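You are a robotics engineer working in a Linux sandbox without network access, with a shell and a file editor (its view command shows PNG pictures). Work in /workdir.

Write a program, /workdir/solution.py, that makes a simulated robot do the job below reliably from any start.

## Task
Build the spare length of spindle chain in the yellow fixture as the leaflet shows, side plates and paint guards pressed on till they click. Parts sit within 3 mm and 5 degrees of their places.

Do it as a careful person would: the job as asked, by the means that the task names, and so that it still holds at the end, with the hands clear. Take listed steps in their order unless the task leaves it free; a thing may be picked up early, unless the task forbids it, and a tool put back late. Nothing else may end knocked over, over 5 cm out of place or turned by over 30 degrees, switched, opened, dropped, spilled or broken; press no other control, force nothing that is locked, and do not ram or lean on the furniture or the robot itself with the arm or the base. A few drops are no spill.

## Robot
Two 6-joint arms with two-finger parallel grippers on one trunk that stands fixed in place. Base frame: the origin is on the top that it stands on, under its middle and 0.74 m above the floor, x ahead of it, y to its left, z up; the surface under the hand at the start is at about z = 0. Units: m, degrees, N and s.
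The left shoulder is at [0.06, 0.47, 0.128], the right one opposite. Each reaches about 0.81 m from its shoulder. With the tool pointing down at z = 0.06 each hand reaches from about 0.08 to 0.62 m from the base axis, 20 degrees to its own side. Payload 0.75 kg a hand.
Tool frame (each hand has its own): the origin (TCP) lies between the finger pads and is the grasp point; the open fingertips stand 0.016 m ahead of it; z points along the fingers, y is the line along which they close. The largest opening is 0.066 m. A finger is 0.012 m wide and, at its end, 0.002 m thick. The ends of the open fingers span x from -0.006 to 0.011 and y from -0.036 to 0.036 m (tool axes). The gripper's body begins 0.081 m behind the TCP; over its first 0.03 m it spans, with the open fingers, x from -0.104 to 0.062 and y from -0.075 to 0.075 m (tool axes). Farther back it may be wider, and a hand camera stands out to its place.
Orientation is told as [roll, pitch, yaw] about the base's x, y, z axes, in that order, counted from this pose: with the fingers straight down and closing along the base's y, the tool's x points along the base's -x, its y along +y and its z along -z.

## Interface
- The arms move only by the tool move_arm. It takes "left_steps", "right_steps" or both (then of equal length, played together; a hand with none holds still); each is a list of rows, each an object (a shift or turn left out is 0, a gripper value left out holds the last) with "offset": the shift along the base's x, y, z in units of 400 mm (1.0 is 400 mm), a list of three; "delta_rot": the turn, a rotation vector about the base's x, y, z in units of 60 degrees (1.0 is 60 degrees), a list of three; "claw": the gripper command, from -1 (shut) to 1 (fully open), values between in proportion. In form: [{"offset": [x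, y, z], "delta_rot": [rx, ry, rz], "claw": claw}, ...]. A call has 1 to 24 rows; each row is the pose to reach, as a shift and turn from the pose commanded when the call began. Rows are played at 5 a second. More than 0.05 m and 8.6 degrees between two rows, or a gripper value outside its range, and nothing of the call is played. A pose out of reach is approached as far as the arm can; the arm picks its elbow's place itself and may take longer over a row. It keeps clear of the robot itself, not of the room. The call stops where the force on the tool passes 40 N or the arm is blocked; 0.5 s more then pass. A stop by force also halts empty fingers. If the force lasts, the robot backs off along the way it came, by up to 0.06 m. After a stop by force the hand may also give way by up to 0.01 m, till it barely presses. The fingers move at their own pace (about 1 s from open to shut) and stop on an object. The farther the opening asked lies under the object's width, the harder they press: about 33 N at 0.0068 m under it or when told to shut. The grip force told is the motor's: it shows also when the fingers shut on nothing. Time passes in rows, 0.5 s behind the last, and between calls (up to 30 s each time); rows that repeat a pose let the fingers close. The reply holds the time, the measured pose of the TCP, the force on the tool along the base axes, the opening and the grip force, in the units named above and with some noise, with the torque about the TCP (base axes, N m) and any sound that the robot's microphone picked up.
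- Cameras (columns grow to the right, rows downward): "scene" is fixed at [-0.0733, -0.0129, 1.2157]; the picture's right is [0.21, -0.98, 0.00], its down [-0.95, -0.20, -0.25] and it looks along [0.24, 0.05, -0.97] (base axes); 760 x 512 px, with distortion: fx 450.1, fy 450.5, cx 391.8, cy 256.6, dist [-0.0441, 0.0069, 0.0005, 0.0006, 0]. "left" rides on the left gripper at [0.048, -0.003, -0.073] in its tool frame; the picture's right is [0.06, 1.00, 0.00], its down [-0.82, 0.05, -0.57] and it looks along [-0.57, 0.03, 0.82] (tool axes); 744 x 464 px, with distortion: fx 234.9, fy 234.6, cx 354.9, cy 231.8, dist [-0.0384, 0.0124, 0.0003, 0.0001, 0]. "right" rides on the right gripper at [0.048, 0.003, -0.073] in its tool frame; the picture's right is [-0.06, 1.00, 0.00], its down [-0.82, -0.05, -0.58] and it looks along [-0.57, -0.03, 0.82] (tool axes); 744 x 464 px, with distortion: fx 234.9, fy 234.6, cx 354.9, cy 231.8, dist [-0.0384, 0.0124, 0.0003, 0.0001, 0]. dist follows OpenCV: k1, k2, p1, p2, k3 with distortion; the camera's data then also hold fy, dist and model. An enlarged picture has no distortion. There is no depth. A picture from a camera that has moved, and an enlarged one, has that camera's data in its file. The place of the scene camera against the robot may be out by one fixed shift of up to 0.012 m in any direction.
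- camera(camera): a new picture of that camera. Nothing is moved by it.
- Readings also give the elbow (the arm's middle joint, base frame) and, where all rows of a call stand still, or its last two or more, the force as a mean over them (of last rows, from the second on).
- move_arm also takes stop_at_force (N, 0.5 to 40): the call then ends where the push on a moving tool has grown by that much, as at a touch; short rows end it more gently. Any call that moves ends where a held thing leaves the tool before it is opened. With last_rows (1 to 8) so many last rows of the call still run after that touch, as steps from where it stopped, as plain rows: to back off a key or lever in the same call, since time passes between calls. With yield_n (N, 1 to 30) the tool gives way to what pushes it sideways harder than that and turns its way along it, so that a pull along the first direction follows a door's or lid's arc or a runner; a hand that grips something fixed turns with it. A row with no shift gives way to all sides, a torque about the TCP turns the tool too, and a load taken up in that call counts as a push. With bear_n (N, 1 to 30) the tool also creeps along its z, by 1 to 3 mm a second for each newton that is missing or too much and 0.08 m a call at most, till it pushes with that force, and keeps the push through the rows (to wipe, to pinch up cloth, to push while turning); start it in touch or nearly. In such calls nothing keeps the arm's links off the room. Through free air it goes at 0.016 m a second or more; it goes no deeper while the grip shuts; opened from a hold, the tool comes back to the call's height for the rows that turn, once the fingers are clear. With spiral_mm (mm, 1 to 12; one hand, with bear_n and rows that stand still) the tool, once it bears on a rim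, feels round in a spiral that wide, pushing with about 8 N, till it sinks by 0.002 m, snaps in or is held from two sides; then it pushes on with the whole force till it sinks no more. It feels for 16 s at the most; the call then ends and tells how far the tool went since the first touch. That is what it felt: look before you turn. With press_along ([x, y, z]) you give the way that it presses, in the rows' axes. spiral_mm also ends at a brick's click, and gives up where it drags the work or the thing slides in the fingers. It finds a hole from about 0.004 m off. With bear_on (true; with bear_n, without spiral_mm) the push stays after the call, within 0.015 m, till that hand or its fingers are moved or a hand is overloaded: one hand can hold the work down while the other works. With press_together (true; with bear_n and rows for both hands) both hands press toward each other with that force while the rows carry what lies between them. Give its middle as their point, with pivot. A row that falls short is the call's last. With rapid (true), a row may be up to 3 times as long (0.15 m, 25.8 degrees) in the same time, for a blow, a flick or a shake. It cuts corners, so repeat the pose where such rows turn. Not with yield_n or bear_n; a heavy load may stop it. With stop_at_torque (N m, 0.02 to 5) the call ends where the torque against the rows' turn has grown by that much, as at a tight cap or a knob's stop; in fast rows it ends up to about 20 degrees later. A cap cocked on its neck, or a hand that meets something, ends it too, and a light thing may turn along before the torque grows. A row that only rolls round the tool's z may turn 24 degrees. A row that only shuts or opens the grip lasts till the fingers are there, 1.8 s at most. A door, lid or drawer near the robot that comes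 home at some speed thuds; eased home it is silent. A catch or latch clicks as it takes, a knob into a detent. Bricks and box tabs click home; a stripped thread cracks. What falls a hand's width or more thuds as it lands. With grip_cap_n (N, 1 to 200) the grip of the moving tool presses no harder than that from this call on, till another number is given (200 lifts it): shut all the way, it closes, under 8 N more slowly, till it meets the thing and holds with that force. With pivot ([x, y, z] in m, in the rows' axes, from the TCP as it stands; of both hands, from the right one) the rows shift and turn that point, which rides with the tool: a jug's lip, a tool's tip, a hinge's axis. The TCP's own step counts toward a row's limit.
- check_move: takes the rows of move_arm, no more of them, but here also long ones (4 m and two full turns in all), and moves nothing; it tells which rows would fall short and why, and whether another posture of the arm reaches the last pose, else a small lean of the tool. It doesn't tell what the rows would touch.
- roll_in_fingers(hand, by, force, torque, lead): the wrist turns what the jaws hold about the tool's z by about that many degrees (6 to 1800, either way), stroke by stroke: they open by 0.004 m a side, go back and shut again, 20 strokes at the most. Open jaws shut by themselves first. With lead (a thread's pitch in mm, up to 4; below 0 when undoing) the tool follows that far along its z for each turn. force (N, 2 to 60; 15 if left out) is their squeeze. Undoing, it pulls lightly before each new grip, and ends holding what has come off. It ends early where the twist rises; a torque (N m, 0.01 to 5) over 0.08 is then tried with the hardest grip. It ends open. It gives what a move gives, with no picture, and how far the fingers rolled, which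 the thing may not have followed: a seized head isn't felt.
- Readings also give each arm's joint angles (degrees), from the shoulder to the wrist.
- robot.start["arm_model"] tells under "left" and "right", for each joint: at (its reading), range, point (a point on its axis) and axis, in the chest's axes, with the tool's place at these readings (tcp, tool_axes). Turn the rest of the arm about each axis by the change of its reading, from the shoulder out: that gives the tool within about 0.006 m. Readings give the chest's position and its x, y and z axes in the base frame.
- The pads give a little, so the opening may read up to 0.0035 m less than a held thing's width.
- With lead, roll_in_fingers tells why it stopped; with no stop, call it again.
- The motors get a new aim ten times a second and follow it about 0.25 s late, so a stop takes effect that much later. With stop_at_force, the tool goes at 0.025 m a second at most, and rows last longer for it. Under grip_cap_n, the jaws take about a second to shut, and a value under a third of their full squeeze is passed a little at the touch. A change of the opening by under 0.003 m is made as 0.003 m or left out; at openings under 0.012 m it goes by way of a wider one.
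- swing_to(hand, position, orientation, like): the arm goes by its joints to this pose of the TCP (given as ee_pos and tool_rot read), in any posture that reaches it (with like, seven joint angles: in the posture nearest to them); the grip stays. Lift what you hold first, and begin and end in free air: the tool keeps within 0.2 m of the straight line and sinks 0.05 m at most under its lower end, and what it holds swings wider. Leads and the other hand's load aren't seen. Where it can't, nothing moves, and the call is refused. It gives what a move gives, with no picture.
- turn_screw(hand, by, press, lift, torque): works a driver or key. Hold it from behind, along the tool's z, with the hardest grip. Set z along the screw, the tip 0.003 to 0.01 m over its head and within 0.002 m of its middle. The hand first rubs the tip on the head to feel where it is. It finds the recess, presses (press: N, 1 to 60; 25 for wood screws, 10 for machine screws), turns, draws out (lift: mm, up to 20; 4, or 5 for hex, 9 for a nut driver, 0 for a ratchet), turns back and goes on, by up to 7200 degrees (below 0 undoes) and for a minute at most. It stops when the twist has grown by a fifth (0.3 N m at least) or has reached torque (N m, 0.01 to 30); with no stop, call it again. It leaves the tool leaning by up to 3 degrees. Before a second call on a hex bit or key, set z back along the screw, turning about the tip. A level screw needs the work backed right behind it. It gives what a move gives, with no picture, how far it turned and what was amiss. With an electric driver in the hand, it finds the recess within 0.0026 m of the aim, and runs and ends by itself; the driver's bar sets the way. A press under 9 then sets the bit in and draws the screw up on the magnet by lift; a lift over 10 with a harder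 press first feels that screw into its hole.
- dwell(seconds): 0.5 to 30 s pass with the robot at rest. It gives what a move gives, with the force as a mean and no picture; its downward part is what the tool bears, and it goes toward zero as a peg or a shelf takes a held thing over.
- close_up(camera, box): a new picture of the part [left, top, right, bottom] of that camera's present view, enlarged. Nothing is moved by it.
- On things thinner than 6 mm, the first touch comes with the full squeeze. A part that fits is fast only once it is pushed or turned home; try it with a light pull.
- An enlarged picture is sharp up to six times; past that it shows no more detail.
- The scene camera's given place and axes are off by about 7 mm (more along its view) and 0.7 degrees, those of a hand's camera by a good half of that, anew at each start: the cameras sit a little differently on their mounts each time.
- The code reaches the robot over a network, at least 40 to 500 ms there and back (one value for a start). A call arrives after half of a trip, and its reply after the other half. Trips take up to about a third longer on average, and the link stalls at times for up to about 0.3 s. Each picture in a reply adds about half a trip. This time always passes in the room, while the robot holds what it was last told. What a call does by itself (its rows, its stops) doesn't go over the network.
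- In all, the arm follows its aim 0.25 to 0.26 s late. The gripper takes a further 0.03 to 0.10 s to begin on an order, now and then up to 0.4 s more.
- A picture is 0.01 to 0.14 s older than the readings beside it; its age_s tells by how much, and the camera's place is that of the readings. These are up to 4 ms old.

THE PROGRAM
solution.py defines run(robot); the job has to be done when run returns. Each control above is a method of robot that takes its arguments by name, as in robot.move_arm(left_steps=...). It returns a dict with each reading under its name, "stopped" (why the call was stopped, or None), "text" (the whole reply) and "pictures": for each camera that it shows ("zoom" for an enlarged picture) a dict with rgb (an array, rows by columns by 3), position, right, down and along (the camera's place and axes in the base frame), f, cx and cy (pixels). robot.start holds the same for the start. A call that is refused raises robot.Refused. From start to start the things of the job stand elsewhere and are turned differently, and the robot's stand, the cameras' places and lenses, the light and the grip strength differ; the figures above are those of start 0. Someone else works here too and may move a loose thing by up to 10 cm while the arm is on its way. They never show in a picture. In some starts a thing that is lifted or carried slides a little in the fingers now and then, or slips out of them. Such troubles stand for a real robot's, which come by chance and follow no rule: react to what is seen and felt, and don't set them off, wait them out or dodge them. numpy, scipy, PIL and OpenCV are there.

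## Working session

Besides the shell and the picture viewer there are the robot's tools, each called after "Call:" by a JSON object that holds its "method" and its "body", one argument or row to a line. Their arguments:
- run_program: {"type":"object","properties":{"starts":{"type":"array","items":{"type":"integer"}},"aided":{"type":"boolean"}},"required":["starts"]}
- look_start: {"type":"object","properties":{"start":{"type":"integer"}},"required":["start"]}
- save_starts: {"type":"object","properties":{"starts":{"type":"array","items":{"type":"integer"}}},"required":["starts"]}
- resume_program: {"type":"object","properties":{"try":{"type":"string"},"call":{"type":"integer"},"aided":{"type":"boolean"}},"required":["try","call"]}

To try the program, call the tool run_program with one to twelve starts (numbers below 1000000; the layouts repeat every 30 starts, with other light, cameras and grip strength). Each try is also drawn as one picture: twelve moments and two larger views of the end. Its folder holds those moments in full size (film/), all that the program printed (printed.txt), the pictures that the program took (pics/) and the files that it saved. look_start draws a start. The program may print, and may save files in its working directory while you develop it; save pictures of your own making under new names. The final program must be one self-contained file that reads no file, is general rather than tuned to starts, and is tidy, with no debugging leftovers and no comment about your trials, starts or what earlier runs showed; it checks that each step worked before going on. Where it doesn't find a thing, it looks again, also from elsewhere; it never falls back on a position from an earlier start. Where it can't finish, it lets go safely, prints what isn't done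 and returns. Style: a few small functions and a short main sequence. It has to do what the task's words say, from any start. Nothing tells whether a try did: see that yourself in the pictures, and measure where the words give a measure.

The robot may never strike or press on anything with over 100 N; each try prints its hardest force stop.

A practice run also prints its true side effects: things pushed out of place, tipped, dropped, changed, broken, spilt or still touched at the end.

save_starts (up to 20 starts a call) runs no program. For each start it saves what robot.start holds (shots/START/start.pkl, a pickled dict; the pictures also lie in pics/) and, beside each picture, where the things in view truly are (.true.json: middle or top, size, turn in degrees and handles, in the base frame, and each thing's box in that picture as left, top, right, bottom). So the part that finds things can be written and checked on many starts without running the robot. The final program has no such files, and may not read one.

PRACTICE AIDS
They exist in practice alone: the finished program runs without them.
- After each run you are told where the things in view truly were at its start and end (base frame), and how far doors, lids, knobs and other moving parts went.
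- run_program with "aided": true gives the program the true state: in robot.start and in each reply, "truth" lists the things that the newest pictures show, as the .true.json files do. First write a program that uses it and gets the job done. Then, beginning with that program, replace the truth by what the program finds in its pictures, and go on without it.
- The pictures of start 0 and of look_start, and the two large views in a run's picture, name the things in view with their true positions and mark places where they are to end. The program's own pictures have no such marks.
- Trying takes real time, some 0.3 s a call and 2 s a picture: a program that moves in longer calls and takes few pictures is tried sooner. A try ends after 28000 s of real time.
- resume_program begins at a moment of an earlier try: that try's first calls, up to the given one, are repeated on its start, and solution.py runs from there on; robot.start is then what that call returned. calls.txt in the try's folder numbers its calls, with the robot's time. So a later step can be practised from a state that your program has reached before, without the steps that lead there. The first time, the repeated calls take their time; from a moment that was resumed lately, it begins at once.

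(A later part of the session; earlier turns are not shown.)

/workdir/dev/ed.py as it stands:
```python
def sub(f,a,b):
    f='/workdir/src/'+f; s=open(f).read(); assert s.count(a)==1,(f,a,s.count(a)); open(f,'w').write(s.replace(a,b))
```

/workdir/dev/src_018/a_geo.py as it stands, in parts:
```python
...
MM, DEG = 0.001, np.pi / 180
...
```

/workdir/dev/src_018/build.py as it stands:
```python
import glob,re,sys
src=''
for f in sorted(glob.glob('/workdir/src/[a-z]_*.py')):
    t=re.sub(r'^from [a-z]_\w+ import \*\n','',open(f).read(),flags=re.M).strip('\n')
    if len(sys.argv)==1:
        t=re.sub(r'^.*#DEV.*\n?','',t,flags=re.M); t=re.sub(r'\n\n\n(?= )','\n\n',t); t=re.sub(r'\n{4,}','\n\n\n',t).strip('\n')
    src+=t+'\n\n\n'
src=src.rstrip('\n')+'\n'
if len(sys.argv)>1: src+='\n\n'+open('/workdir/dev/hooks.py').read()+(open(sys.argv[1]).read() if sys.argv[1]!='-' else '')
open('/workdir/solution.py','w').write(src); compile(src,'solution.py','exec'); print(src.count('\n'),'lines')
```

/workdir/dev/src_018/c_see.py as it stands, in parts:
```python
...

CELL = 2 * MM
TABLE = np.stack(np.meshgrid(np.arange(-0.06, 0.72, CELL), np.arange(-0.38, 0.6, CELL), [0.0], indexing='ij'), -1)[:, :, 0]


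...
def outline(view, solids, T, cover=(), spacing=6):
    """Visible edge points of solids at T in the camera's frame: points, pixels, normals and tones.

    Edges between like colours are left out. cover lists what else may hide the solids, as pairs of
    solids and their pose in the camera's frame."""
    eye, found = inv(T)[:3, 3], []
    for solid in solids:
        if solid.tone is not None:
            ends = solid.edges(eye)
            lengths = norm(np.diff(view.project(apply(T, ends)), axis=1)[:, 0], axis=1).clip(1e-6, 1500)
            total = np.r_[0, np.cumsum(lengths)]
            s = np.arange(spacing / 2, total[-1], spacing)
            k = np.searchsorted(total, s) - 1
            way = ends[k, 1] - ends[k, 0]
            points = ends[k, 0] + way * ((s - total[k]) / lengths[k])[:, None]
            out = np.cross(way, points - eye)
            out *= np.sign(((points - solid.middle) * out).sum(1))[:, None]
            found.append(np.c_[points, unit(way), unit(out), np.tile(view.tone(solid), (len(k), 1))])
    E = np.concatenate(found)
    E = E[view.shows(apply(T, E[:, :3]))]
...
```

```bash
cd /workdir && cat src/d_hand.py src/h_take.py
```

```text
from c_see import *
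# ---------------------------------------------------------------- moving an arm

OPEN = 0.066
# Expected errors of an arm: joint zeros, give per newton metre, the camera's place and turn on its mount.
ARM_SPREAD = np.r_[np.array([1.5, 1.5, 1.5, 4, 4, 4]) * DEG, np.array([1e-3, .15, .2, 1, 1, 1e-3]) * DEG, [0.1 * MM] * 3, [0.4 * DEG] * 3]


class Hand:
    """One arm. Poses and joint angles are true ones unless they are called read or aimed."""

    def __init__(self, robot, side):
        self.robot, self.side = robot, side
        self.shoulder = np.array([0.06, 0.47 if side == 'left' else -0.47, 0.128])
        self.errors, self.shift, self.lag = np.zeros(18), np.zeros(3), np.zeros(6)
        self.held, self.in_hand, self.aim, self.clicked = None, None, None, False
        self.note(robot.start)
        self.told_mount = inv(chain(self.shoulder, self.read)[-1]) @ camera_pose(robot.start['pictures'][side])
        self.wide = View(robot.start['pictures'][side], self)

    def note(self, reply):
        turn = Rotation.from_euler('xyz', reply[self.side + '_tool_rot'], degrees=True).as_rotvec()
        self.read = joints_for(self.shoulder, pose(reply[self.side + '_ee_pos'], turn) @ DOWN)
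        self.gap, self.reply = reply[self.side + '_finger_gap'], reply
        self.clicked |= any(sound in str(reply.get('heard')) for sound in ('snap', 'click'))

    def true(self, read, errors=None):
        errors = self.errors if errors is None else errors
        return read + errors[..., :6] + errors[..., 6:12] * loads(read)

    def mount(self, errors=None):
        """The camera in the tool's frame; its errors turn it about the fingertips, which it is set by."""
        errors = self.errors if errors is None else errors
        tips = pose(16 * MM * Z)
        return tips @ pose(self.shift + errors[..., 12:15], errors[..., 15:]) @ inv(tips) @ self.told_mount

    def camera(self, read, errors=None):
        return chain(self.shoulder, self.true(read, errors))[-1] @ self.mount(errors)

    def tool(self):
        return chain(self.shoulder, self.true(self.read))[-1]

    def joints(self):
        return self.true(self.read)

    def play(self, path, gap=None, **options):
        """Follows rows of joint angles, aiming past sag and friction."""
        reads, ways = path + path - self.true(path), [np.zeros(6)]
        reads += path - self.true(reads)
        for step in np.diff(reads, axis=0, prepend=[self.read]):
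            ways.append((ways[-1] + step / (0.05 * DEG)).clip(-1, 1))
        self.follow(reads - SAG * loads(reads) + (FRICTION + GEARING * abs(loads(reads))) * ways[1:] - self.lag, gap, **options)

    def follow(self, aims, gap=None, **options):
        """Sends rows of aimed joint angles. A stop is trouble unless one was asked for."""
        if self.aim is None:
            self.sync()
        aims = spaced(self.shoulder, np.r_[[self.aim], aims])
        for first in range(0, len(aims), 24):
            base, rows = chain(self.shoulder, self.aim)[-1], chain(self.shoulder, aims[first:first + 24])[-1]
            self.send([{'offset': list((T[:3, 3] - base[:3, 3]) / 0.4), 'delta_rot': list(twist(T @ inv(base))[3:] / (60 * DEG)), **claw(gap)}
                       for T in rows], **options)
            self.aim = aims[first:first + 24][-1]
            if self.reply['stopped']:
                self.aim = None
                if options:
                    return
                raise Trouble(f"the {self.side} arm stopped: {self.reply['stopped']}")

    def send(self, rows, **options):
        self.note(self.robot.move_arm(**{self.side + '_steps': rows}, **options))

    def feel_in(self):
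        """Bears down lightly and feels round for the way in."""
        self.send([{}] * 3, bear_n=5, press_along=[0, 0, -1], spiral_mm=2.5)
        self.aim = None

    def force(self):  #DEV
        return np.array(self.reply[self.side + '_ft_force'])  #DEV

    def sync(self):
        """Makes sure of the pose that rows count from, by naming it outright."""
        aim = self.read - SAG * loads(self.read)
        T = chain(self.shoulder, aim)[-1]
        turn = Rotation.from_matrix((T @ inv(DOWN))[:3, :3]).as_euler('xyz', degrees=True)
        self.note(self.robot.swing_to(hand=self.side, position=list(T[:3, 3]), orientation=list(turn)))
        self.aim = aim

    def line(self, goal, pace=0.02, **options):
        """Moves the tool straight to the goal, by about pace a row at most."""
        start = self.tool()
        step = twist(inv(start) @ goal)
        share = eased(max(norm(step[:3]) / pace, norm(step[3:]) / (5 * DEG)))[:, None]
        self.play(joints_for(self.shoulder, start @ pose(share * step[:3], share * step[3:])), **options)

    def lift(self, height, pace=0.012, **options):
        self.line(raised(self.tool(), height), pace, **options)

    def part(self):
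        """The pose of what the fingers hold."""
        return self.tool() @ self.in_hand

    def miss(self, goal, point):
        """How far a point of the tool's frame is from where the goal puts it."""
        return apply(self.tool(), point) - apply(goal, point)

    def settle(self, goal, point=np.zeros(3), within=1 * MM):
        """Comes down on the goal, the same way each time, till a point of the tool's frame is near enough."""
        q = joints_for(self.shoulder, goal)
        back = joints_for(self.shoulder, raised(goal, 8 * MM)) - q
        back = np.copysign(np.maximum(abs(back), 0.35 * DEG), back)
        for k in range(10):
            self.play(q + np.outer([1, 1, 1, 0.6, 0.3, 0.1, 0, 0, 0], back))
            note('  settle', miss=self.miss(goal, point) * 1000, q=(self.joints() - q) / DEG * 10)  #DEV
            if norm(self.miss(goal, point) * (1, 1, 0.3)) < within * (1 + k / 16):
                break
            self.lag = (self.lag + max(0.3, 0.8 - 0.2 * k) * (self.joints() - q)).clip(-2 * DEG, 2 * DEG)

    def set_gap(self, gap):
        """Opens or shuts the fingers while the arm stands."""
        self.send([claw(gap)])
        self.aim = None if self.reply['stopped'] else self.aim

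    def look(self, points=None):
        """A picture, enlarged about the points if some are given."""
        if points is None:
            return View(self.robot.camera(camera=self.side)['pictures'][self.side], self)
        pixels = self.wide.project(apply(inv(self.camera(self.read)), points))
        low, high = pixels.min(0).clip(0, self.wide.size), pixels.max(0).clip(0, self.wide.size)
        half = self.wide.size * np.clip(((high - low) / self.wide.size).max(), 0.2, 0.8) / 2
        middle = np.clip((low + high) / 2, half, self.wide.size - half)
        return View(self.robot.close_up(camera=self.side, box=[*(middle - half), *(middle + half)])['pictures']['zoom'], self, True)


def claw(gap):
    return {} if gap is None else {'claw': float(np.clip(2 * gap / OPEN - 1, -1, 1))}


def eased(rows):
    """Shares of a way for a move of so many full rows, with a soft start and a softer end."""
    for n in range(1, 200):
        speeds = np.minimum(1, np.minimum((np.arange(n) + 1) / 2, ((n - np.arange(n)) / 3.5) ** 1.5))
        if speeds.sum() >= rows:
            break
    return np.cumsum(speeds) / speeds.sum()


def strides(shoulder, path):
    """The steps along a path of joint angles, in units of the longest row."""
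    T = chain(shoulder, path)[-1]
    steps = twist(inv(T[:-1]) @ T[1:])
    return np.maximum(norm(steps[:, :3], axis=1) / 0.048, norm(steps[:, 3:], axis=1) / (8.3 * DEG))


def spaced(shoulder, path):
    """The path after its first row, with rows put in where a step is too long."""
    while (steps := strides(shoulder, path)).max() >= 1:
        path = np.concatenate([path[:1]] + [np.linspace(a, b, int(n) + 2)[1:] for a, b, n in zip(path, path[1:], steps)])
    return path[1:]
from g_find import *
# ---------------------------------------------------------------- taking a part

AWKWARD = 6.0
IN_FINGERS = np.array([2 * MM, 0.7 * MM, 2 * MM, 0.03, 0.06, 0.03])


def efforts(cell, hand, thing, poses, tool, gap):
    """How awkward, tight and blind it is to bring the tool down on a thing at each of the poses; infinite where it can't be done.

    Also returns, for each pose, the one that looks alike and is the easiest."""
    options = np.array(poses)[:, None] @ thing.kind.turns
    tools, heights = options @ tool, np.array([0, 0.012, 0.03, thing.kind.rise])
    level = (abs(tools[..., 2, 1]) < (0.135 if len(thing.kind.turns) > 2 else 0.5)) & (tools[..., 2, 2] < 0.1)
    costs, least, best = np.full(level.shape, np.inf), np.full(len(poses), np.inf), options[:, 0].copy()
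    costs[level] = strain(joints_for(hand.shoulder, raised(tools[level], heights[:, None]))).max(0) + 6 * abs(tools[level][:, 2, 1])
    if np.isfinite(costs).any():
        obstacles = cell.obstacles(hand, thing, arms=False)
        for i, k in zip(*np.unravel_index(costs.argsort(None), costs.shape)):
            if costs[i, k] + 0.1 < least[i]:
                room = clearance(hand, obstacles, joints_for(hand.shoulder, raised(tools[i, k], heights)), gap).min()
                cost = costs[i, k] + 3 * np.exp(-room / (3 * MM)) + 1.5 * hidden(hand, obstacles, tools[i, k], options[i, k, :3, 3])
                if cost < least[i] and room > 0.5 * MM:
                    least[i], best[i] = cost, options[i, k]
    return least, best


class Plan:
    """Which hand takes a thing with which hold, and the poses of the thing at the start and at the goal."""

    def __init__(self, cost=np.inf, thing=None, hand=None, hold=None, start=None, goal=None):
        self.cost, self.thing, self.hand, self.hold, self.start, self.goal = cost, thing, hand, hold, start, goal


def best_plan(cell, things, goals, holds, onward=0.0):
    """The easiest way to bring one of the things to one of the goals; onward adds a cost for each goal."""
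    best = Plan()
    for hold, hand, thing in product(sorted(holds, key=lambda hold: hold.cost), cell.hands, things):
        liking = hold.cost + cell.doubt * RANDOM.uniform(-0.5, 0.5)
        if liking + np.min(onward) < best.cost:
            (taking,), (start,) = efforts(cell, hand, thing, [thing.pose], hold.tool, hold.opening)
            if liking + taking + np.min(onward) < best.cost:
                setting, ends = efforts(cell, hand, thing, goals, hold.tool, hold.opening)
                costs = liking + taking + setting + onward
                if costs.min() < best.cost:
                    best = Plan(costs.min(), thing, hand, hold, start, ends[costs.argmin()])
    return best


def free_places(cell, thing, rests, count=120):
    """Poses chosen by chance in which the thing could rest on the table, clear of all else."""
    places = RANDOM.uniform((0.08, cell.border + 0.04, 0), (0.45, 0.4, 0), (10 * count, 3))
    poses = pose(places, np.outer(RANDOM.uniform(-np.pi, np.pi, len(places)), Z)) @ np.array(rests)[RANDOM.integers(len(rests), size=len(places))]
    balls, ground = balls_of(thing.kind, np.eye(4)), Obstacles(cell.standing([thing]))
    rooms = np.array([ground.room(np.c_[apply(T, balls[:, :3]), balls[:, 3]]) for T in poses])
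    return poses[rooms > min(0.02, rooms.max() / 2)][:count]


def find_detour(cell, later, thing, goals, limit):
    """A plan to lay a thing where it can be taken to one of the goals at a cost under the limit, once the cell is as it will be later."""
    kind = thing.kind
    places = free_places(cell, thing, [np.eye(4)] if kind in SPINDLES else kind.rests[:1])
    ways = [(hold.cost + efforts(later, hand, thing, goals, hold.tool, hold.opening)[0].min(), hand, hold)
            for hand, hold in product(cell.hands, kind.holds) if hold.sink or kind is not SIDE_PLATE]
    onward = np.min([cost + efforts(later, hand, thing, places, hold.tool, hold.opening)[0]
                     for cost, hand, hold in sorted(ways, key=lambda way: way[0])[:4]], axis=0)
    best = onward.argsort()[:25]
    return best_plan(cell, [thing], places[best], kind.holds + kind.spare, np.where(onward < limit, onward, np.inf)[best])


def around(kind, T, margin):
    return np.concatenate([apply(T, kind.points) + d * margin for d in (X, -X, Y, -Y)])


def spot(hand, thing, widely, spread, cover=()):
    """Sets the pose of a thing that should be near from a close picture, and tells whether it is there."""
    view = hand.look(around(thing.kind, thing.pose, (16 if widely else 5) * MM))
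    T, score, _ = best_fit([view], thing.kind.solids, nearby(thing.pose, (9 if widely else 3) * MM), spread,
                           np.array((7, 4, 2, 1) if widely else (3, 1.5, 1)) * MM, cover, level_frame(thing.kind, thing.pose))
    note('spot', thing.kind.name, score, view=view, items=[(thing.kind, T)], step=six(inv(thing.pose) @ T))  #DEV
    thing.pose = T if score > 0.3 else thing.pose
    return score > 0.3


def take(cell, plan):
    """Looks at the thing from above and from close by, grips it and lifts it."""
    hand, thing, hold, kind = plan.hand, plan.thing, plan.hold, plan.thing.kind
    note('TAKE', kind.name, hand.side, (kind.holds + kind.spare).index(hold), plan.cost, thing.middle() * 1000, plan.goal[:3, 3] * 1000)  #DEV
    thing.pose = plan.start
    cell.move(hand, raised(thing.pose @ hold.tool, kind.rise), hold.opening)
    for widely, heights in ((True, (kind.rise - 0.004, 0.012)), (False, (-hold.sink,))):
        if not spot(hand, thing, widely, [5 * MM, 5 * MM, 2 * MM, 0.01, 0.01, 0.1]):
            give_up(cell, plan, f'a {kind.name} is not where it was')
        for height in heights:
            hand.line(raised(thing.pose @ hold.tool, height), 0.012)
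    hand.set_gap(0)
    note('gripped', hand.gap * 1000, miss=six(inv(thing.pose @ hold.tool) @ hand.tool()), F=hand.force())  #DEV
    if not hold.width - 4.5 * MM < hand.gap < hold.width + 2 * MM:
        hand.set_gap(hold.opening)
        give_up(cell, plan, f'the fingers missed a {kind.name}')
    hand.held, hand.in_hand = thing, inv(hand.tool()) @ thing.pose
    hand.in_hand[1, 3] -= apply(hand.in_hand, hold.contact)[1]
    cell.vacated.append((kind, thing.pose))
    hand.lift(kind.rise)
    note('lifted', hand.gap * 1000)  #DEV


def give_up(cell, plan, why):
    """Draws the open fingers back from a thing, which has to be found anew."""
    plan.hand.line(raised(plan.thing.pose @ plan.hold.tool, plan.thing.kind.rise), 0.012)
    cell.lose(plan.thing)
    raise Trouble(why)


def let_go(hand):
    thing, hand.held = hand.held, None
    thing.pose = hand.tool() @ hand.in_hand
    hand.set_gap(hand.gap + 9 * MM)
    hand.lift(thing.kind.rise)


def lay_down(cell, hand, goal, drop=0.0):
    """Lays what the hand holds on the table; where the fingers stand out below it, it is let go that much higher."""
    thing = hand.held
    cell.move(hand, raised(goal, drop + thing.kind.rise) @ inv(hand.in_hand))
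    find_in_fingers(hand, hand.look(around(thing.kind, hand.part(), 0.02)), (), True)
    hand.line(raised(goal, drop + 8 * MM) @ inv(hand.in_hand), 0.012)
    hand.line(raised(goal, drop - 2 * MM) @ inv(hand.in_hand), 0.004)
    note('laid', F=hand.force(), off=six(inv(goal) @ hand.part()))  #DEV
    let_go(hand)
    thing.pose = goal


def put_away(cell, hand):
    """Lays what the hand holds on the table wherever that is the easiest."""
    for drop in (0.0, 0.008, 0.02):
        places = raised(free_places(cell, hand.held, hand.held.kind.rests), drop)
        costs, places = efforts(cell, hand, hand.held, places, inv(hand.in_hand), hand.gap + 9 * MM)
        if costs.min() < np.inf:
            return lay_down(cell, hand, raised(places[costs.argmin()], -drop), drop)
    raise Trouble(f'no place to lay a {hand.held.kind.name} down')


def find_in_fingers(hand, view, cover, widely):
    """Sets the pose of the held part in the fingers, in which it may have slid or turned."""
    if hand.gap < 2 * MM:
        raise Trouble(f'a {hand.held.kind.name} has slipped out of the fingers')
    tool, kind, tips = hand.tool(), hand.held.kind, hand.tool() @ pose(10 * MM * Z)
    guesses = [hand.part()]
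    if widely:
        guesses += [raised(hand.part(), -drop * MM) for drop in (7, 16, 25, 34)[:4 if kind in SPINDLES else 1]]
        guesses += [tips @ pose(turn=turn * DEG * Y) @ inv(tips) @ hand.part() for turn in (-14, 14)]
    spread, reach = IN_FINGERS * (1 + widely), np.array((6, 3, 1.5, 1) if widely else (3, 1.5, 1)) * MM
    T, score, _ = best_fit([view], kind.solids, guesses, spread, reach, cover, inv(hand.part()) @ tips)
    note('  in fingers', score, six(inv(tool) @ T @ inv(hand.in_hand)), hand.gap * 1000)  #DEV
    if score > 0.28:
        hand.in_hand = inv(tool) @ T
    elif not widely:
        find_in_fingers(hand, view, cover, True)
```

```bash
cd /workdir && cat src/a_geo.py src/b_kin.py src/e_plan.py; cat dev/t46.py dev/t47.py
```

```text
"""Builds the spare length of spindle chain in the yellow fixture.

Parts are found by laying models of them on the hand cameras' pictures. The same pictures
show how far each arm's readings are out. Every part is looked at before it is taken,
measured in the fingers before it is set in, and checked when it sits."""
from collections import namedtuple
from copy import copy
from functools import cached_property
from itertools import product

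import cv2
import numpy as np
from scipy.ndimage import gaussian_filter1d
from scipy.spatial import ConvexHull
from scipy.spatial.transform import Rotation
from scipy.special import expit

MM, DEG = 0.001, np.pi / 180
X, Y, Z = np.eye(3)
inv, norm = np.linalg.inv, np.linalg.norm


class Trouble(Exception):
    """A step did not work out."""


# ---------------------------------------------------------------- poses and shapes

def pose(place=(0, 0, 0), turn=(0, 0, 0)):
    """4x4 poses from places and rotation vectors, one or many."""
    R = Rotation.from_rotvec(np.reshape(turn, (-1, 3))).as_matrix().reshape(np.shape(turn) + (3,))
    T = np.zeros(np.broadcast_shapes(R.shape[:-2], np.shape(place)[:-1]) + (4, 4))
    T[..., :3, :3], T[..., :3, 3], T[..., 3, 3] = R, place, 1
    return T


def twist(T):
    """Places and rotation vectors of poses, six numbers each."""
    turn = Rotation.from_matrix(T[..., :3, :3].reshape(-1, 3, 3)).as_rotvec()
    return np.concatenate([T[..., :3, 3], turn.reshape(T.shape[:-2] + (3,))], -1)


def apply(T, points):
    return np.asarray(points) @ T[:3, :3].T + T[:3, 3]


def raised(T, height):
    return pose(np.multiply.outer(height, Z)) @ T


def unit(v):
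    return v / (norm(v, axis=-1, keepdims=True) + 1e-12)


def spins(count, whole=360):
    return pose(turn=np.outer(np.arange(count) * whole / count * DEG, Z))


# How a surface differs from its surroundings in log red, green and blue.
DARK, LIGHT, YELLOW, GREY, CHROME = (-.3, -1.8, 1.2), (1.5, -.8, .2), (.6, .4, -1), (0.1, -0.1, 0.1), (0, 0, 0)


class Solid:
    """A convex piece of a thing, given by points in mm; without a tone it only hides what is behind it."""

    def __init__(self, points, tone=None):
        self.points = np.asarray(points, float) * MM
        hull = ConvexHull(self.points)
        self.tone, self.faces = tone, hull.equations
        self.planes = np.unique(hull.equations.round(7), axis=0)
        face, corner = np.nonzero(hull.neighbors > np.arange(len(hull.simplices))[:, None])
        self.sides = np.c_[face, hull.neighbors[face, corner]]
        self.ends = self.points[np.c_[hull.simplices[face, (corner + 1) % 3], hull.simplices[face, (corner + 2) % 3]]]
        self.middle = self.points.mean(0)
        self.radius = norm(self.points - self.middle, axis=1).max()

    def at(self, T):
        return Solid(apply(T, self.points) / MM, self.tone)

    def edges(self, eye):
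        """End points of the edges that form the outline as seen from the eye."""
        return self.ends[(self.faces @ np.r_[eye, 1] > 0)[self.sides].sum(1) == 1]

    def met(self, points, eye, margin=0.0):
        """Where the rays from the eye enter the solid, as shares of the way to the points; infinite if they pass it."""
        share = np.full(len(points), np.inf)
        near = unit(points - eye) @ (self.middle - eye) > np.sqrt(max(0, norm(self.middle - eye) ** 2 - (self.radius + margin) ** 2))
        if near.any():
            rise = (points[near] - eye) @ self.planes[:, :3].T
            t = (margin - self.planes @ np.r_[eye, 1]) / np.where(rise == 0, 1e-12, rise)
            enter, leave = np.where(rise < 0, t, 0).max(1), np.where(rise >= 0, t, np.inf).min(1)
            share[near] = np.where(enter <= leave, enter, np.inf)
        return share


def rings(profile, at=(0, 0)):
    """Points of a turned piece, from (radius, height) pairs."""
    return [(at[0] + r * np.cos(a), at[1] + r * np.sin(a), z) for r, z in profile for a in np.arange(24) * 15 * DEG]


def lathe(profile, tone, at=(0, 0)):
    return Solid(rings(profile, at), tone)


def disc(radius, height, tone, at=(0, 0)):
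    return lathe([(radius, height + 0.04), (radius, height + 0.08)], tone, at)


def block(xs, ys, zs, tone, round_by=0.0):
    corners = np.array([(x, y, z) for x in xs for y in ys for z in zs], float)
    out = np.sign(corners - corners.mean(0))
    ways = unit(np.array([(i, j, k) for i in (0, 1) for j in (0, 1) for k in (0, 1)][1:], float))
    return Solid(np.concatenate([corners + round_by * out * (way - 1) for way in ways]), tone)


def link_plate(low, high, tone):
    def half(s):
        return rings([(8, low), (8, high)], (s * 17.5, 0)) + [(s * 5, y, z) for y in (-5.5, 5.5) for z in (low, high)]
    return [Solid(half(-1), tone), Solid(half(1), tone), block((-5, 5), (-5.5, 5.5), (low, high), tone)]
from a_geo import *
# ---------------------------------------------------------------- the arm's build

UPPER, FORE, HAND, CRANK = 0.3059, 0.3, 0.2, 11.31 * DEG
OFFSETS = [(0, 0, 0), (0, 0, 0), (0.06, 0, 0.3), (0.2, 0, 0), (0.1, 0, 0), (0, 0, 0)]
AXES = np.array([Z, Y, Y, X, Y, X])
FLANGE = pose(HAND * X, 90 * DEG * Y)
DOWN = pose(turn=180 * DEG * Y)
MASSES = [(1, (0.02, 0, 0.2), 0.8), (2, (0.1, 0, 0), 0.32), (3, (0.05, 0, 0), 0.41), (4, (0.045, 0, 0.01), 0.12), (5, (0.11, 0, 0.015), 0.6)]
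# How far each joint sags per newton metre, and how far friction holds it back, unloaded and per newton metre.
SAG = np.array([0, 0.175, 0.16, 0.55, 0.17, 0]) * DEG
FRICTION, GEARING = np.array([(0.26, 0.3, 0.44, 0.11, 0.15, 0.32), (0, 0.06, 0, 0, 0, 0)]) * DEG
# The torque with which each joint pulls toward its aim, per radian.
STIFFNESS = np.array([43, 265, 227, 10.4, 37.1, 10.4])


def chain(shoulder, q):
    """Poses of the six links and of the tool, for one set of joint angles or many."""
    links = [pose(shoulder)]
    for j in range(6):
        links.append(links[-1] @ pose(OFFSETS[j], q[..., j, None] * AXES[j]))
    return links[1:] + [links[-1] @ FLANGE]


def joints_for(shoulder, T):
    """Joint angles for tool poses, with the elbow up and the wrist bent down; an all but straight arm where out of reach."""
    x, y, h = np.moveaxis(T[..., :3, 3] - HAND * T[..., :3, 2] - shoulder, -1, 0)
    waist, far = np.arctan2(y, x), np.sqrt(x * x + y * y + h * h).clip(0.05, UPPER + FORE - 1 * MM)
    lift = np.arctan2(np.hypot(x, y), h) - np.arccos((UPPER ** 2 + far ** 2 - FORE ** 2) / (2 * UPPER * far)) - CRANK
    bend = np.pi / 2 + CRANK - np.arccos((UPPER ** 2 + FORE ** 2 - far ** 2) / (2 * UPPER * FORE))
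    W = pose(turn=-(lift + bend)[..., None] * Y) @ pose(turn=-waist[..., None] * Z) @ T @ inv(FLANGE)
    return np.stack([waist, lift, bend, np.arctan2(W[..., 1, 0], -W[..., 2, 0]), np.arccos(W[..., 0, 0].clip(-1, 1)),
                     np.arctan2(W[..., 0, 1], W[..., 0, 2])], -1)


def loads(q):
    """The torque of the arm's own weight on each joint."""
    links, torque = chain(np.zeros(3), q), np.zeros(q.shape)
    for k, middle, mass in MASSES:
        for j in range(1, k + 1):
            lever = (links[k] @ [*middle, 1] - links[j][..., 3])[..., :3]
            torque[..., j] += (np.cross(lever, -9.81 * mass * Z) * (links[j][..., :3, :3] @ AXES[j])).sum(-1)
    return torque


def bend(q, push):
    """How far past q the joints must aim for the fingertips to push down with this force."""
    links = chain(np.zeros(3), q)
    tips = links[-1] @ [0, 0, 16 * MM, 1]
    torque = [(np.cross((tips - link[..., 3])[..., :3], -Z) * (link[..., :3, :3] @ axis)).sum(-1) for link, axis in zip(links, AXES)]
    return np.stack(torque, -1) * np.reshape(push, (-1, 1)) / STIFFNESS
from d_hand import *
# ---------------------------------------------------------------- keeping clear

LOWEST = np.array([-170, -60, -58, -110, 12, -172]) * DEG
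HIGHEST = np.array([170, 68, 75, 110, 120, 172]) * DEG
RANDOM = np.random.default_rng(0)


def patch(a, b, c, d, across, along):
    """Balls (x, y, z, radius) that fill the patch between the rows a-b and c-d, given in mm."""
    return np.linspace(np.linspace(a, b, across), np.linspace(c, d, across), along).reshape(-1, 4) * MM


def row(a, b, count):
    return np.linspace(a, b, count) * MM


FINGER_BALLS = np.r_[patch((-2, .8, 14.7, 1.3), (6, .8, 14.7, 1.3), (-8, 8, -15, 6), (7, 9.5, -15, 7), 3, 7),
                     patch((-11, 10, -27, 8), (11, 11, -27, 9), (-17, 13, -60, 12), (19, 13, -52, 13), 3, 3)]
BODY_BALLS = np.r_[patch((-10, -60, -94, 25), (10, -60, -94, 25), (-10, 60, -94, 25), (10, 60, -94, 25), 2, 6),
                   row((52, 0, -79, 18), (30, 0, -95, 16), 2), row((-88, 0, -113, 35), (0, 0, -130, 33), 3)]
WRIST_BALLS = row((0, 0, -165, 32), (0, 0, -200, 34), 2)
FOREARM_BALLS = row((0, 0, 0, 42), (240, 0, 0, 32), 6)
UPPER_BALLS = row((0, 0, 150, 32), (0, 0, 300, 38), 4)

TOP = [(np.eye(4), np.array([(300, 0, -101, 900, 1200, 100, 1)]) * MM)]
# The wall to the left, the feet of the arms and the camera's pole.
ROOM = [(np.eye(4), np.array([(300, 671, 400, 900, 100, 500, 1), (0, 0, 20, 0, 0, 45, 52)]
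                             + [(60, y, 0, 0, 0, 80, 75) for y in (-470, 470)]
                             + [(60, y, -60, 0, 0, 0, 125) for y in (-470, 470)]) * MM),
        (pose(0.08 * Z, -17 * DEG * Y), np.array([(0, 0, 250, 0, 0, 250, 38)]) * MM)]
# What may stand on the table before it has been looked at.
UNSEEN = [(np.eye(4), np.array([(300, 0, 0, 400, 900, 100, 1), (550, 0, 0, 200, 900, 175, 1)]) * MM),
          (pose(0.45 * X), LEAFLET.boxes * (1, 1, 1, 1, 5, 1, 1))]


class Obstacles:
    """Rounded boxes, from pairs of a pose and the boxes in it."""

    def __init__(self, groups):
        backs = np.concatenate([inv(T @ pose(boxes[:, :3])) for T, boxes in groups])
        sizes = np.concatenate([boxes[:, 3:] for _, boxes in groups]).astype(np.float32)
        self.backs, self.half, self.rounding = backs[:, :3].transpose(1, 2, 0).astype(np.float32), sizes[:, :3].T, sizes[:, 3]

    def distance(self, points):
        points = np.concatenate([points, np.ones_like(points[..., :1])], -1).astype(np.float32)
        squares = sum(np.maximum(abs(points @ self.backs[k]) - self.half[k], 0) ** 2 for k in range(3))
        return (np.sqrt(squares) - self.rounding).min(-1)

    def room(self, balls):
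        return (self.distance(balls[..., :3]) - balls[..., 3]).min(-1)


def arm_boxes(hand):
    links = chain(hand.shoulder, hand.joints())
    return [(links[k], np.array(boxes) * MM) for k, boxes in
            ((1, [(0, 0, 150, 0, 0, 150, 45)]), (2, [(150, 0, 0, 150, 0, 0, 45)]), (6, [(-20, 0, -90, 60, 45, 80, 35)]))]


def balls_of(kind, T):
    """Balls that fill a thing's boxes at the pose T."""
    balls = []
    for box in kind.boxes:
        radius = max(box[6], 3 * MM)
        ticks = [np.linspace(c - h, c + h, int(np.ceil(1.3 * h / radius)) + 1) for c, h in zip(box[:3], box[3:6])]
        balls += [(*apply(T, point), radius) for point in np.stack(np.meshgrid(*ticks), -1).reshape(-1, 3)]
    return np.array(balls)


def clearance(hand, obstacles, q, gap, load=np.zeros((0, 4))):
    """The least distance of arm, hand and load from the obstacles and from one another, for each row of q."""
    links, finger = chain(hand.shoulder, q), FINGER_BALLS + (0, gap / 2, 0, 0)
    groups = [(6, BODY_BALLS), (2, FOREARM_BALLS), (1, UPPER_BALLS), (6, np.r_[WRIST_BALLS, finger, finger * (1, -1, 1, 1), load])]
    places = [(links[k][:, None, :3, :3] @ balls[:, :3, None])[..., 0] + links[k][:, None, :3, 3] for k, balls in groups]
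    outer = obstacles.distance(np.concatenate(places, 1)) - np.concatenate([balls[:, 3] for _, balls in groups])
    own = norm(places[0][:, :, None] - places[1][:, None], axis=3) - BODY_BALLS[:, 3, None] - FOREARM_BALLS[:, 3]
    return np.minimum(outer.min(1), own.min((1, 2)) + 0.01)


def hidden(hand, obstacles, tool, point):
    """Whether something stands in the camera's line of sight to the point, or close behind it."""
    eye = apply(tool, hand.mount()[:3, 3])
    line = point + np.outer(np.r_[-0.7:-0.2:0.04, 0.25:1:0.06], point - eye)
    return bool((obstacles.distance(line) < 2 * MM)[line[:, 2] > 0.07].any())


def strain(q):
    """How awkward postures are, a nearly straight arm most of all; infinite outside the range that is used."""
    room = np.minimum(q - LOWEST, HIGHEST - q)
    return np.where((room > 0).all(-1), np.exp(-room.clip(0) / (12 * DEG)) @ (0.6, 0.6, 3, 0.6, 0.6, 0.6), np.inf)


def find_path(hand, obstacles, goal, gap, load):
    """Rows of joint angles on a smooth, clear curve from where the arm is to the goal."""
    start = hand.joints()

    def curve(bend):
        return lambda t: start + np.outer(t, goal - start) + 3 * np.outer(t * (1 - t) ** 2, bend[0]) + 3 * np.outer(t * t * (1 - t), bend[1])

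    ends = clearance(hand, obstacles, np.array([start, goal]), gap, load) - 0.002
    for margin, size in product((0.012, 0.008, 0.004), np.linspace(0, 1, 300)):
        bend = [0.9 * size ** 0.6 * (RANDOM.uniform(0.2, 1) * np.array([0, -1, 0, 0, 0.7, 0]) + RANDOM.normal(size=6) * (.3, .1, .4, .5, .4, .8))
                + sign * (goal - start) / 3 * RANDOM.choice([0, 1]) for sign in (-1, 1)]
        path = curve(bend)
        q = path(np.linspace(0, 1, 20))
        if size and ((q < np.minimum(LOWEST, start) - 2 * DEG) | (q > np.maximum(HIGHEST, start) + 2 * DEG)).any():
            continue
        for count in (12, int(strides(hand.shoulder, q).sum() * 8) + 12):
            t = np.linspace(0, 1, count)
            gone = np.r_[0, np.cumsum(strides(hand.shoulder, path(t)))] * 0.048
            needed = margin * np.minimum(1, np.minimum(ends[0] / margin + 12 * gone, ends[1] / margin + 12 * (gone[-1] - gone)))
            if (clearance(hand, obstacles, path(t), gap, load) < needed).any():
                break
        else:
            return path(np.interp(eased(gone[-1] / 0.044) * gone[-1], gone, t))
    raise Trouble(f'no clear way for the {hand.side} arm')
# dataset of pin-link pictures at rest (after insertion) from 018/019 -> /tmp/pin.pkl
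from rec import *
from solution import *
import u,pickle
rows=[]
for a in actions('018'):
    if a['what']=='TAKE' and a['kind'] is PIN_LINK:
        after=False
        for l in a['lines']:
            if 'entered' in l: after=True
            if ' measure ' in l and after:
                n=int(l.split()[0]); after=False; v,items=a['V'][n]; cell,seat,solids=seat_solids(a,items[1][1])
                rows.append(dict(run='018',st=a['start'],n=n,view=v,file=a['P'][n],part=items[0][1],seen=items[1][1],fix=cell.fixture.pose,seat=seat,others=[t.seat for t in cell.seated()]))
for d in sorted(glob.glob('/workdir/runs/019_start*')):
    V={v.n:(v,items) for v,items in undump(d+'/views.pkl',many=True)}; P=u.picfiles(d); cell,_=undump(sorted(glob.glob(d+'/survey*.pkl'))[0])
    for l in open(d+'/notes.txt'):
        if 'RESULT' in l:
            n=int(l.split()[0]); v,items=V[n]; s=inv(cell.fixture.pose)@items[1][1]; u_=min((0,-70,70),key=lambda u:abs(u*1e-3-s[0,3]))
            seat=pose((u_*MM,0,12*MM),np.pi*(s[0,0]<0)*Z)
            rows.append(dict(run='019',st=int(d.split('start')[1]),n=n,view=v,file=P[n],part=items[0][1],seen=items[1][1],fix=cell.fixture.pose,seat=seat,others=[]))
dump(rows,'/tmp/pin.pkl'); print(len(rows))
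from rec import *
from solution import *
import u,time
from multiprocessing import Pool
np.set_printoptions(linewidth=220,suppress=True,precision=1)
rows=undump('/tmp/pin.pkl')
HALF=(.3,.2,-.5)
def model(v):
    rest=FIXTURE.solids[-11+0:] if 0 else FIXTURE.solids[1:]
    if v=='old': return FIXTURE.solids
    if v=='nobase': return [block((-149.3,149.3),(-29.9,29.9),(0,12),None,2)]+rest
    if v[0]=='t':
        w=float(v[1:]); return [block((-149.3,149.3),(-29.9,29.9),(0,12),HALF,2),block((-149.3+w,149.3-w),(-29.9+w,29.9-w),(11.9,12.02),YELLOW)]+rest
def job(r):
    v=r['view']; v.colour=cv2.GaussianBlur(np.array(Image.open(r['file']).convert('RGB')).astype(np.float32),(0,0),0.7)+12
    out=[]
    for name,long,ang in VARS:
        M.LONG_EDGE=float(long)
        solids=[s.at(inv(r['seat'])) for s in model(name)]+[s.at(inv(r['seat'])@T) for T in r['others'] for s in PIN_LINK.solids]
        T0=r['seen'].copy(); T0[:3,:3]=(r['fix']@r['seat'])[:3,:3]
        ray=unit(T0[:3,3]-v.camera()[:3,3])
        T,score,W=max([fit([v],solids,pose(ray*d*MM)@T0,[2*MM]*3+[float(ang)]*3,np.array([3,1.5,1])*MM,[(PIN_LINK.solids,r['part'])]) for d in (0,-3.5,3.5)],key=lambda f:f[1])
        out.append(np.r_[six(inv(T)@r['part']),score,six(inv(T0)@T)])
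    del v.colour
    return out
if __name__=='__main__':
    VARS=[a.split(',') for a in sys.argv[1:]]
    with Pool(2) as p: R=np.array(p.map(job,rows))
    np.save('/tmp/R.npy',R)
    for k,v in enumerate(VARS):
        z=R[:,k,2]; print('%-24s'%v,'score %.2f'%R[:,k,6].mean(),np.histogram(z,np.arange(-1.5,8,.5))[0],'seated: mean',R[z<1.5,k,:6].mean(0),'sd',R[z<1.5,k,:6].std(0),'turn',R[:,k,10:].std(0))
    for r,x in zip(rows,R):
        if r['run']=='018' and (r['st'],r['n']) in ((2,71),(2,116),(2,127),(2,147),(2,199),(15,112)) or r['st'] in (13,40) and r['n'] in (160,166,176,180): print(r['run'],r['st'],r['n'],'%.1f'%six(inv(r['seen'])@r['part'])[2],x[:,2],x[:,6]*10,x[:,10])
```

```bash
cd /workdir && cat dev/ed.py && head -20 dev/rec.py && python3 - <<'E'
import sys; sys.path.insert(0,'dev')
from ed import sub
sub('c_see.py',"""axis=1).clip(1e-6, 1500)
""","""axis=1).clip(1e-6, 1500)
            lengths = np.minimum(lengths, np.sqrt(LONG_EDGE * lengths))
""")
sub('c_see.py',"CELL = 2 * MM\n","CELL = 2 * MM\nLONG_EDGE = 1500\n")
E
python3 src/build.py - && cd dev && time python3 t47.py old,1500,0.01 old,40,0.01 t1.2,1500,0.004 t1.2,40,0.004 nobase,40,0.004
```

```text
def sub(f,a,b):
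    f='/workdir/src/'+f; s=open(f).read(); assert s.count(a)==1,(f,a,s.count(a)); open(f,'w').write(s.replace(a,b))
# recorded actions of a run: cell before, views with restored pictures
import sys; sys.path.insert(0,'/workdir'); sys.path.insert(0,'/workdir/dev')
import solution as M, glob, re, numpy as np, os, cv2
from PIL import Image
import u
def actions(run,starts=None):
    for d in sorted(glob.glob(f'/workdir/runs/{run}_start*'),key=lambda d:int(d.split('start')[1])):
        st=int(d.split('start')[1])
        if starts and st not in starts: continue
        V={v.n:(v,items) for v,items in M.undump(d+'/views.pkl',many=True)}; P=u.picfiles(d)
        cells=sorted(int(f.split('cell')[-1][:-4]) for f in glob.glob(d+'/cell*.pkl'))
        a=None
        for l in open(d+'/notes.txt'):
            w=l.split()
            if 'TAKE' in l or 'PRESS' in l:
                if a: yield a
                n=int(w[0]); a=dict(start=st,d=d,n=n,what=w[2],kind=M.KINDS[' '.join(w[3:5])],side=w[5],hold=w[6],cell=d+'/cell%d.pkl'%max(c for c in cells if c<=n),lines=[],V=V,P=P)
            if a: a['lines'].append(l)
        if a: yield a
def view(a,n):
1587 lines
['old', '1500', '0.01']  score 0.69 [ 0  2 12 59 24  1  2  2 15 26 29 20  1  2  0  1  0  2] seated: mean [ 0.   0.2  0.3  0.7  0.1 -0.1] sd [0.5 1.3 0.3 1.7 0.5 0.4] turn [0.8 0.2 0.1]
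['old', '40', '0.01']    score 0.60 [ 1  1  3 51 48 14  5  3  7 10 38 10  6  0  0  0  0  1] seated: mean [ 0.   0.3  0.5  0.6  0.2 -0.1] sd [0.5 1.3 0.4 1.8 0.6 0.5] turn [0.3 0.2 0.1]
['t1.2', '1500', '0.004'] score 0.45 [ 1  3 15 50 36  7  5  8  8 16 26  9  4  9  1  0  1  0] seated: mean [ 0.   0.1  0.4  0.7  0.2 -0.1] sd [0.5 0.5 0.4 1.3 0.6 0.5] turn [0.3 0.1 0.1]
['t1.2', '40', '0.004']  score 0.44 [ 1  2  0 52 50 22  4  6  2 10 35 14  0  0  0  0  0  1] seated: mean [ 0.   0.2  0.6  0.6  0.2 -0.1] sd [0.5 1.3 0.5 1.9 0.6 0.5] turn [0.1 0.  0.1]
['nobase', '40', '0.004'] score 0.38 [ 0  2 15 49 35 17 14  5  6 17 19  4  4  4  0  0  0  0] seated: mean [0.1 0.3 0.3 0.4 0.2 0. ] sd [0.7 1.4 0.9 1.9 0.5 0.5] turn [0.  0.  0.1]
018 2 71 2.6 [ 2.6  0.2 -0.1  0.2  0.5] [6.4 5.2 4.4 4.1 3.3] [ 1.4 -0.  -0.   0.  -0. ]
018 2 116 2.6 [2.6 0.5 0.4 0.5 0.8] [6.5 5.  4.1 3.9 3. ] [ 1.3 -0.  -0.   0.   0. ]
018 2 127 4.9 [1.5 1.8 1.5 1.7 2. ] [6.8 5.2 4.9 4.2 3.3] [-0.2 -0.1 -0.1 -0.   0. ]
018 2 147 2.7 [2.6 2.4 2.2 2.1 2.9] [7.2 5.1 4.5 4.2 3. ] [0.7 0.2 0.3 0.1 0. ]
018 2 199 5.1 [5.1 2.3 2.1 2.3 2.5] [6.4 5.2 4.3 4.2 3.1] [ 1.5 -0.1 -0.1 -0.   0. ]
018 15 112 3.2 [ 3.2  0.1 -0.   0.1  0.4] [6.5 5.  4.4 4.2 3.5] [ 1.2 -0.  -0.1  0.   0. ]
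019 13 166 4.1 [4.1 4.5 3.7 1.3 4.9] [7.1 5.6 4.1 3.8 2.7] [ 0.8  0.4  0.4 -0.1  0. ]
019 13 180 4.3 [4.3 4.5 3.8 1.3 1.6] [7.2 5.7 4.1 3.8 2.9] [ 0.9  0.4  0.4 -0.1 -0. ]
019 40 160 4.7 [4.4 4.4 3.7 1.5 1.8] [6.5 4.8 3.5 4.2 3.2] [1.4 0.5 0.2 0.  0. ]
019 40 176 1.3 [4.1 1.3 1.  1.3 1.6] [6.8 5.8 4.1 4.3 3. ] [ 1.4 -0.1 -0.   0.  -0. ]
real	0m44.364s
user	1m25.677s
sys	0m0.805s
```

```bash
cd /workdir && sed -n 20,60p dev/rec.py; cat dev/hooks.py; grep -n -m40 "" runs/018_start15/notes.txt | cut -c1-220 | sed -n 1,40p
```

```text
def view(a,n):
    v,items=a['V'][n]
    v.rgb=np.array(Image.open(a['P'][n]).convert('RGB'))
    v.log=np.log(cv2.GaussianBlur(v.rgb.astype(np.float32),(0,0),0.7)+12); v.colour=np.exp(v.log)
    return v,items
def seat_solids(a,T):
    cell=M.undump(a['cell']); step=[s for s in M.LEAFLET_STEPS if s.kind is a['kind']][0]
    s=M.inv(cell.fixture.pose)@T; u_=min(step.places,key=lambda u:abs(u*1e-3-s[0,3]))
    yaw=np.arctan2(s[1,0],s[0,0]); k=len(a['kind'].turns); yaw=np.round(yaw/(2*np.pi/k))*2*np.pi/k
    seat=M.pose((u_*1e-3,0,step.height*1e-3),yaw*M.Z)
    return cell,seat,M.built(cell,seat)
# ---- dev hooks
import pickle, time, sys, os, io, traceback
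np.set_printoptions(linewidth=200,suppress=True,precision=2)
class Log:
    def __init__(s,robot,n=0):
        s._r=robot; s.start=robot.start; s.n=n; s.Refused=robot.Refused; s.t=robot.start['time']
        s._add('start',{},robot.start)
    def _add(s,name,kw,r):
        q={k:v for k,v in r.items() if k!='pictures'}; s.t=r.get('time',s.t)
        q['pictures']={c:{a:b for a,b in p.items() if a!='rgb'} for c,p in r.get('pictures',{}).items()}
        with open('log.pkl','ab') as f: pickle.dump((s.n,name,kw,q,time.time()),f)
    def __getattr__(s,name):
        f=getattr(s._r,name)
        def g(**kw):
            s.n+=1
            r=f(**kw); s._add(name,kw,r); return r
        return g
KINDS={k.name:k for k in list(globals().values()) if isinstance(k,Kind)}
class _P(pickle.Pickler):
    def persistent_id(s,o):
        if isinstance(o,Kind): return ('kind',o.name)
        if isinstance(o,Log): return ('robot',)
        if isinstance(o,type) and o.__module__==__name__: return ('class',o.__name__)
    def reducer_override(s,o):
        if type(o).__module__==__name__ and not isinstance(o,type):
            d={k:v for k,v in o.__dict__.items() if k not in ('likeness','log','colour','reply','found')}
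            return object.__new__,(type(o),),d
        return NotImplemented
def dump(obj,path,mode='wb'):
    with open(path,mode) as f: _P(f).dump(obj)
def undump(path,robot=None,many=False):
    class U(pickle.Unpickler):
        def persistent_load(s,p): return KINDS[p[1]] if p[0]=='kind' else robot if p[0]=='robot' else globals()[p[1]]
    out=[]
    with open(path,'rb') as f:
        while True:
            try: out.append(U(f).load())
            except EOFError: return out if many else out[0]
_look=Hand.look
def look(self,points=None):
    v=_look(self,points); v.n=self.robot.n; v.name='%03d_%s'%(v.n,self.side if points is None else 'zoom'); return v
Hand.look=look
def six(T): return twist(T)/([MM]*3+[DEG]*3)
def fmt(a):
    if isinstance(a,np.ndarray): return '['+' '.join('%.1f'%x for x in a.ravel())+']'
    return '%.2f'%a if isinstance(a,(float,np.floating)) else str(a)
ROBOT=[None]
def note(*a,view=None,items=None,**k):
    r=ROBOT[0]
    if r is None: return
    with open('notes.txt','a') as f: print(r.n,'%.0fs'%r.t,*map(fmt,a),*[f'{x}={fmt(y)}' for x,y in k.items()],file=f)
    if view is not None:
        im=np.clip(view.colour-12,0,255); im=(255*(im/255)**.7).astype(np.uint8); eye=inv(view.camera())
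        items=[(getattr(s,'solids',s),T) for s,T in items]
        for n,(solids,T) in enumerate(items):
            for p in outline(view,solids,eye@T,[(s,eye@t) for s,t in items[:n]],7)[1]:
                cv2.circle(im,tuple(np.round(p*16).astype(int)),14,[(255,0,0),(0,0,255),(255,0,255)][n%3],-1,cv2.LINE_AA,4)
        cv2.imwrite('o%04d.jpg'%view.n,im[...,::-1]); dump((view,[(s if len(s)<12 else None,T) for s,T in items]),'views.pkl','ab')
def start(robot):
    robot=ROBOT[0]=Log(robot); return robot
RESUME={}
def resumed(robot):
    if robot.start['time']<1: return None
    d,robot.n=RESUME[int(os.getcwd().split('start')[-1])]; cell=undump(f'/workdir/runs/{d}/cell{robot.n}.pkl',robot)
    for h in cell.hands: h.note(robot.start)
    cell.doubt=0.0
    return cell
1:27 51s stock [('fix', 246, -11, 18, 0.0), ('rac', 433, -120, 5, 0.63), ('tra', 199, -245, 13, 0.59), ('lea', 567, 193, 131, 0.61), ('bla', 435, -142, 75, 0.91), ('bla', 429, 7, 79, 0.87), ('bla', 433, -92, 76, 0.86), (
2:27 51s TAKE pin link left 0 0.75 [145.9 15.3 23.2] [246.4 58.6 12.0]
3:30 73s spot pin link 0.60 step=[3.1 1.9 1.5 -0.8 0.6 0.7]
4:33 77s spot pin link 0.59 step=[0.2 0.1 -0.6 0.1 0.1 -0.0]
5:35 81s gripped 40.80 miss=[0.2 0.6 0.3 0.0 -0.2 -0.1] F=[0.9 0.1 6.9]
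6:36 83s lifted 40.80
7:38 85s locate 0.82 step=[-3.4 2.0 -0.6]
8:38 85s   moved [-1.7 0.1 -0.7]
9:39 85s   in fingers 0.61 [0.2 0.4 -0.2 0.1 -0.1 0.1] 40.80
10:39 85s   seat 0.79
11:39 85s measure seat=[0.9 1.0 -0.0 -0.5 0.2 0.1] off=[-1.4 -4.2 44.8 0.8 -0.6 -0.1]
12:41 89s   in fingers 0.50 [0.4 -0.7 0.5 -0.1 -0.0 -0.2] 40.80
13:41 89s   seat 0.77
14:41 89s measure seat=[0.1 0.2 -0.4 -0.4 -0.2 -0.0] off=[0.7 -0.3 12.1 0.6 -0.1 0.2]
15:42 92s   settle miss=[-0.2 -0.2 -0.6] q=[-0.7 1.4 -1.0 0.9 0.8 -1.2]
16:43 94s entered off=[1.5 0.4 2.8 0.1 -0.0 0.1] F=[-1.4 1.1 8.6]
17:44 104s SPIRAL off=[-0.2 0.4 0.1 0.5 0.8 -0.1] F=[0.1 0.1 -0.2]
18:45 104s   in fingers 0.42 [-0.3 0.1 -0.3 -0.2 -0.2 0.1] 40.80
19:45 104s   seat 0.74
20:45 104s measure seat=[-0.1 0.3 0.1 -0.2 0.0 0.0] off=[-0.3 0.4 0.2 0.9 1.0 -0.2]
21:49 109s   seat 0.68
22:49 109s PLACED pin link 0.55 off=[-0.2 0.2 1.0 0.0 -0.1 -0.1]
23:49 109s TAKE pin link left 0 0.95 [420.9 367.3 23.1] [247.1 -11.9 12.0]
24:51 113s spot pin link 0.57 step=[2.9 4.1 0.1 -0.4 0.4 3.3]
25:54 117s spot pin link 0.58 step=[0.2 0.2 -0.3 -0.0 0.1 0.1]
26:56 121s gripped 40.80 miss=[0.6 -0.3 0.0 -0.1 -0.1 0.1] F=[0.5 0.2 4.8]
27:57 123s lifted 40.80
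28:60 130s locate 0.65 step=[-0.5 -1.3 -0.1]
29:60 130s   moved [-0.3 0.8 -0.0]
30:61 130s   in fingers 0.70 [0.2 -2.2 0.4 -0.1 -0.1 5.1] 40.50
31:61 130s   seat 0.54
32:61 130s measure seat=[0.7 1.3 -0.4 1.1 0.8 0.0] off=[1.7 -1.9 45.4 -1.0 -0.7 -5.0]
33:63 134s   in fingers 0.47 [-0.4 -0.4 0.0 -0.0 -0.7 -0.6] 40.50
34:63 134s   seat 0.65
35:63 134s measure seat=[0.6 0.6 -1.8 0.4 -0.2 0.1] off=[-0.8 0.3 13.9 0.2 0.2 0.3]
36:64 137s   settle miss=[-0.1 -0.3 -1.1] q=[-0.1 0.4 1.4 -0.4 -2.7 1.9]
37:65 140s   settle miss=[0.3 1.1 1.0] q=[0.8 -2.4 2.4 -0.0 0.3 -1.3]
38:66 143s   settle miss=[-0.2 0.5 -0.6] q=[-1.1 1.2 -0.9 2.8 2.2 -0.2]
39:67 145s   settle miss=[0.6 -0.7 1.6] q=[0.4 0.2 -3.6 -0.4 2.6 -1.4]
40:68 148s   settle miss=[0.5 -0.5 0.9] q=[0.6 -0.8 -0.3 -0.7 -0.6 0.8]
```

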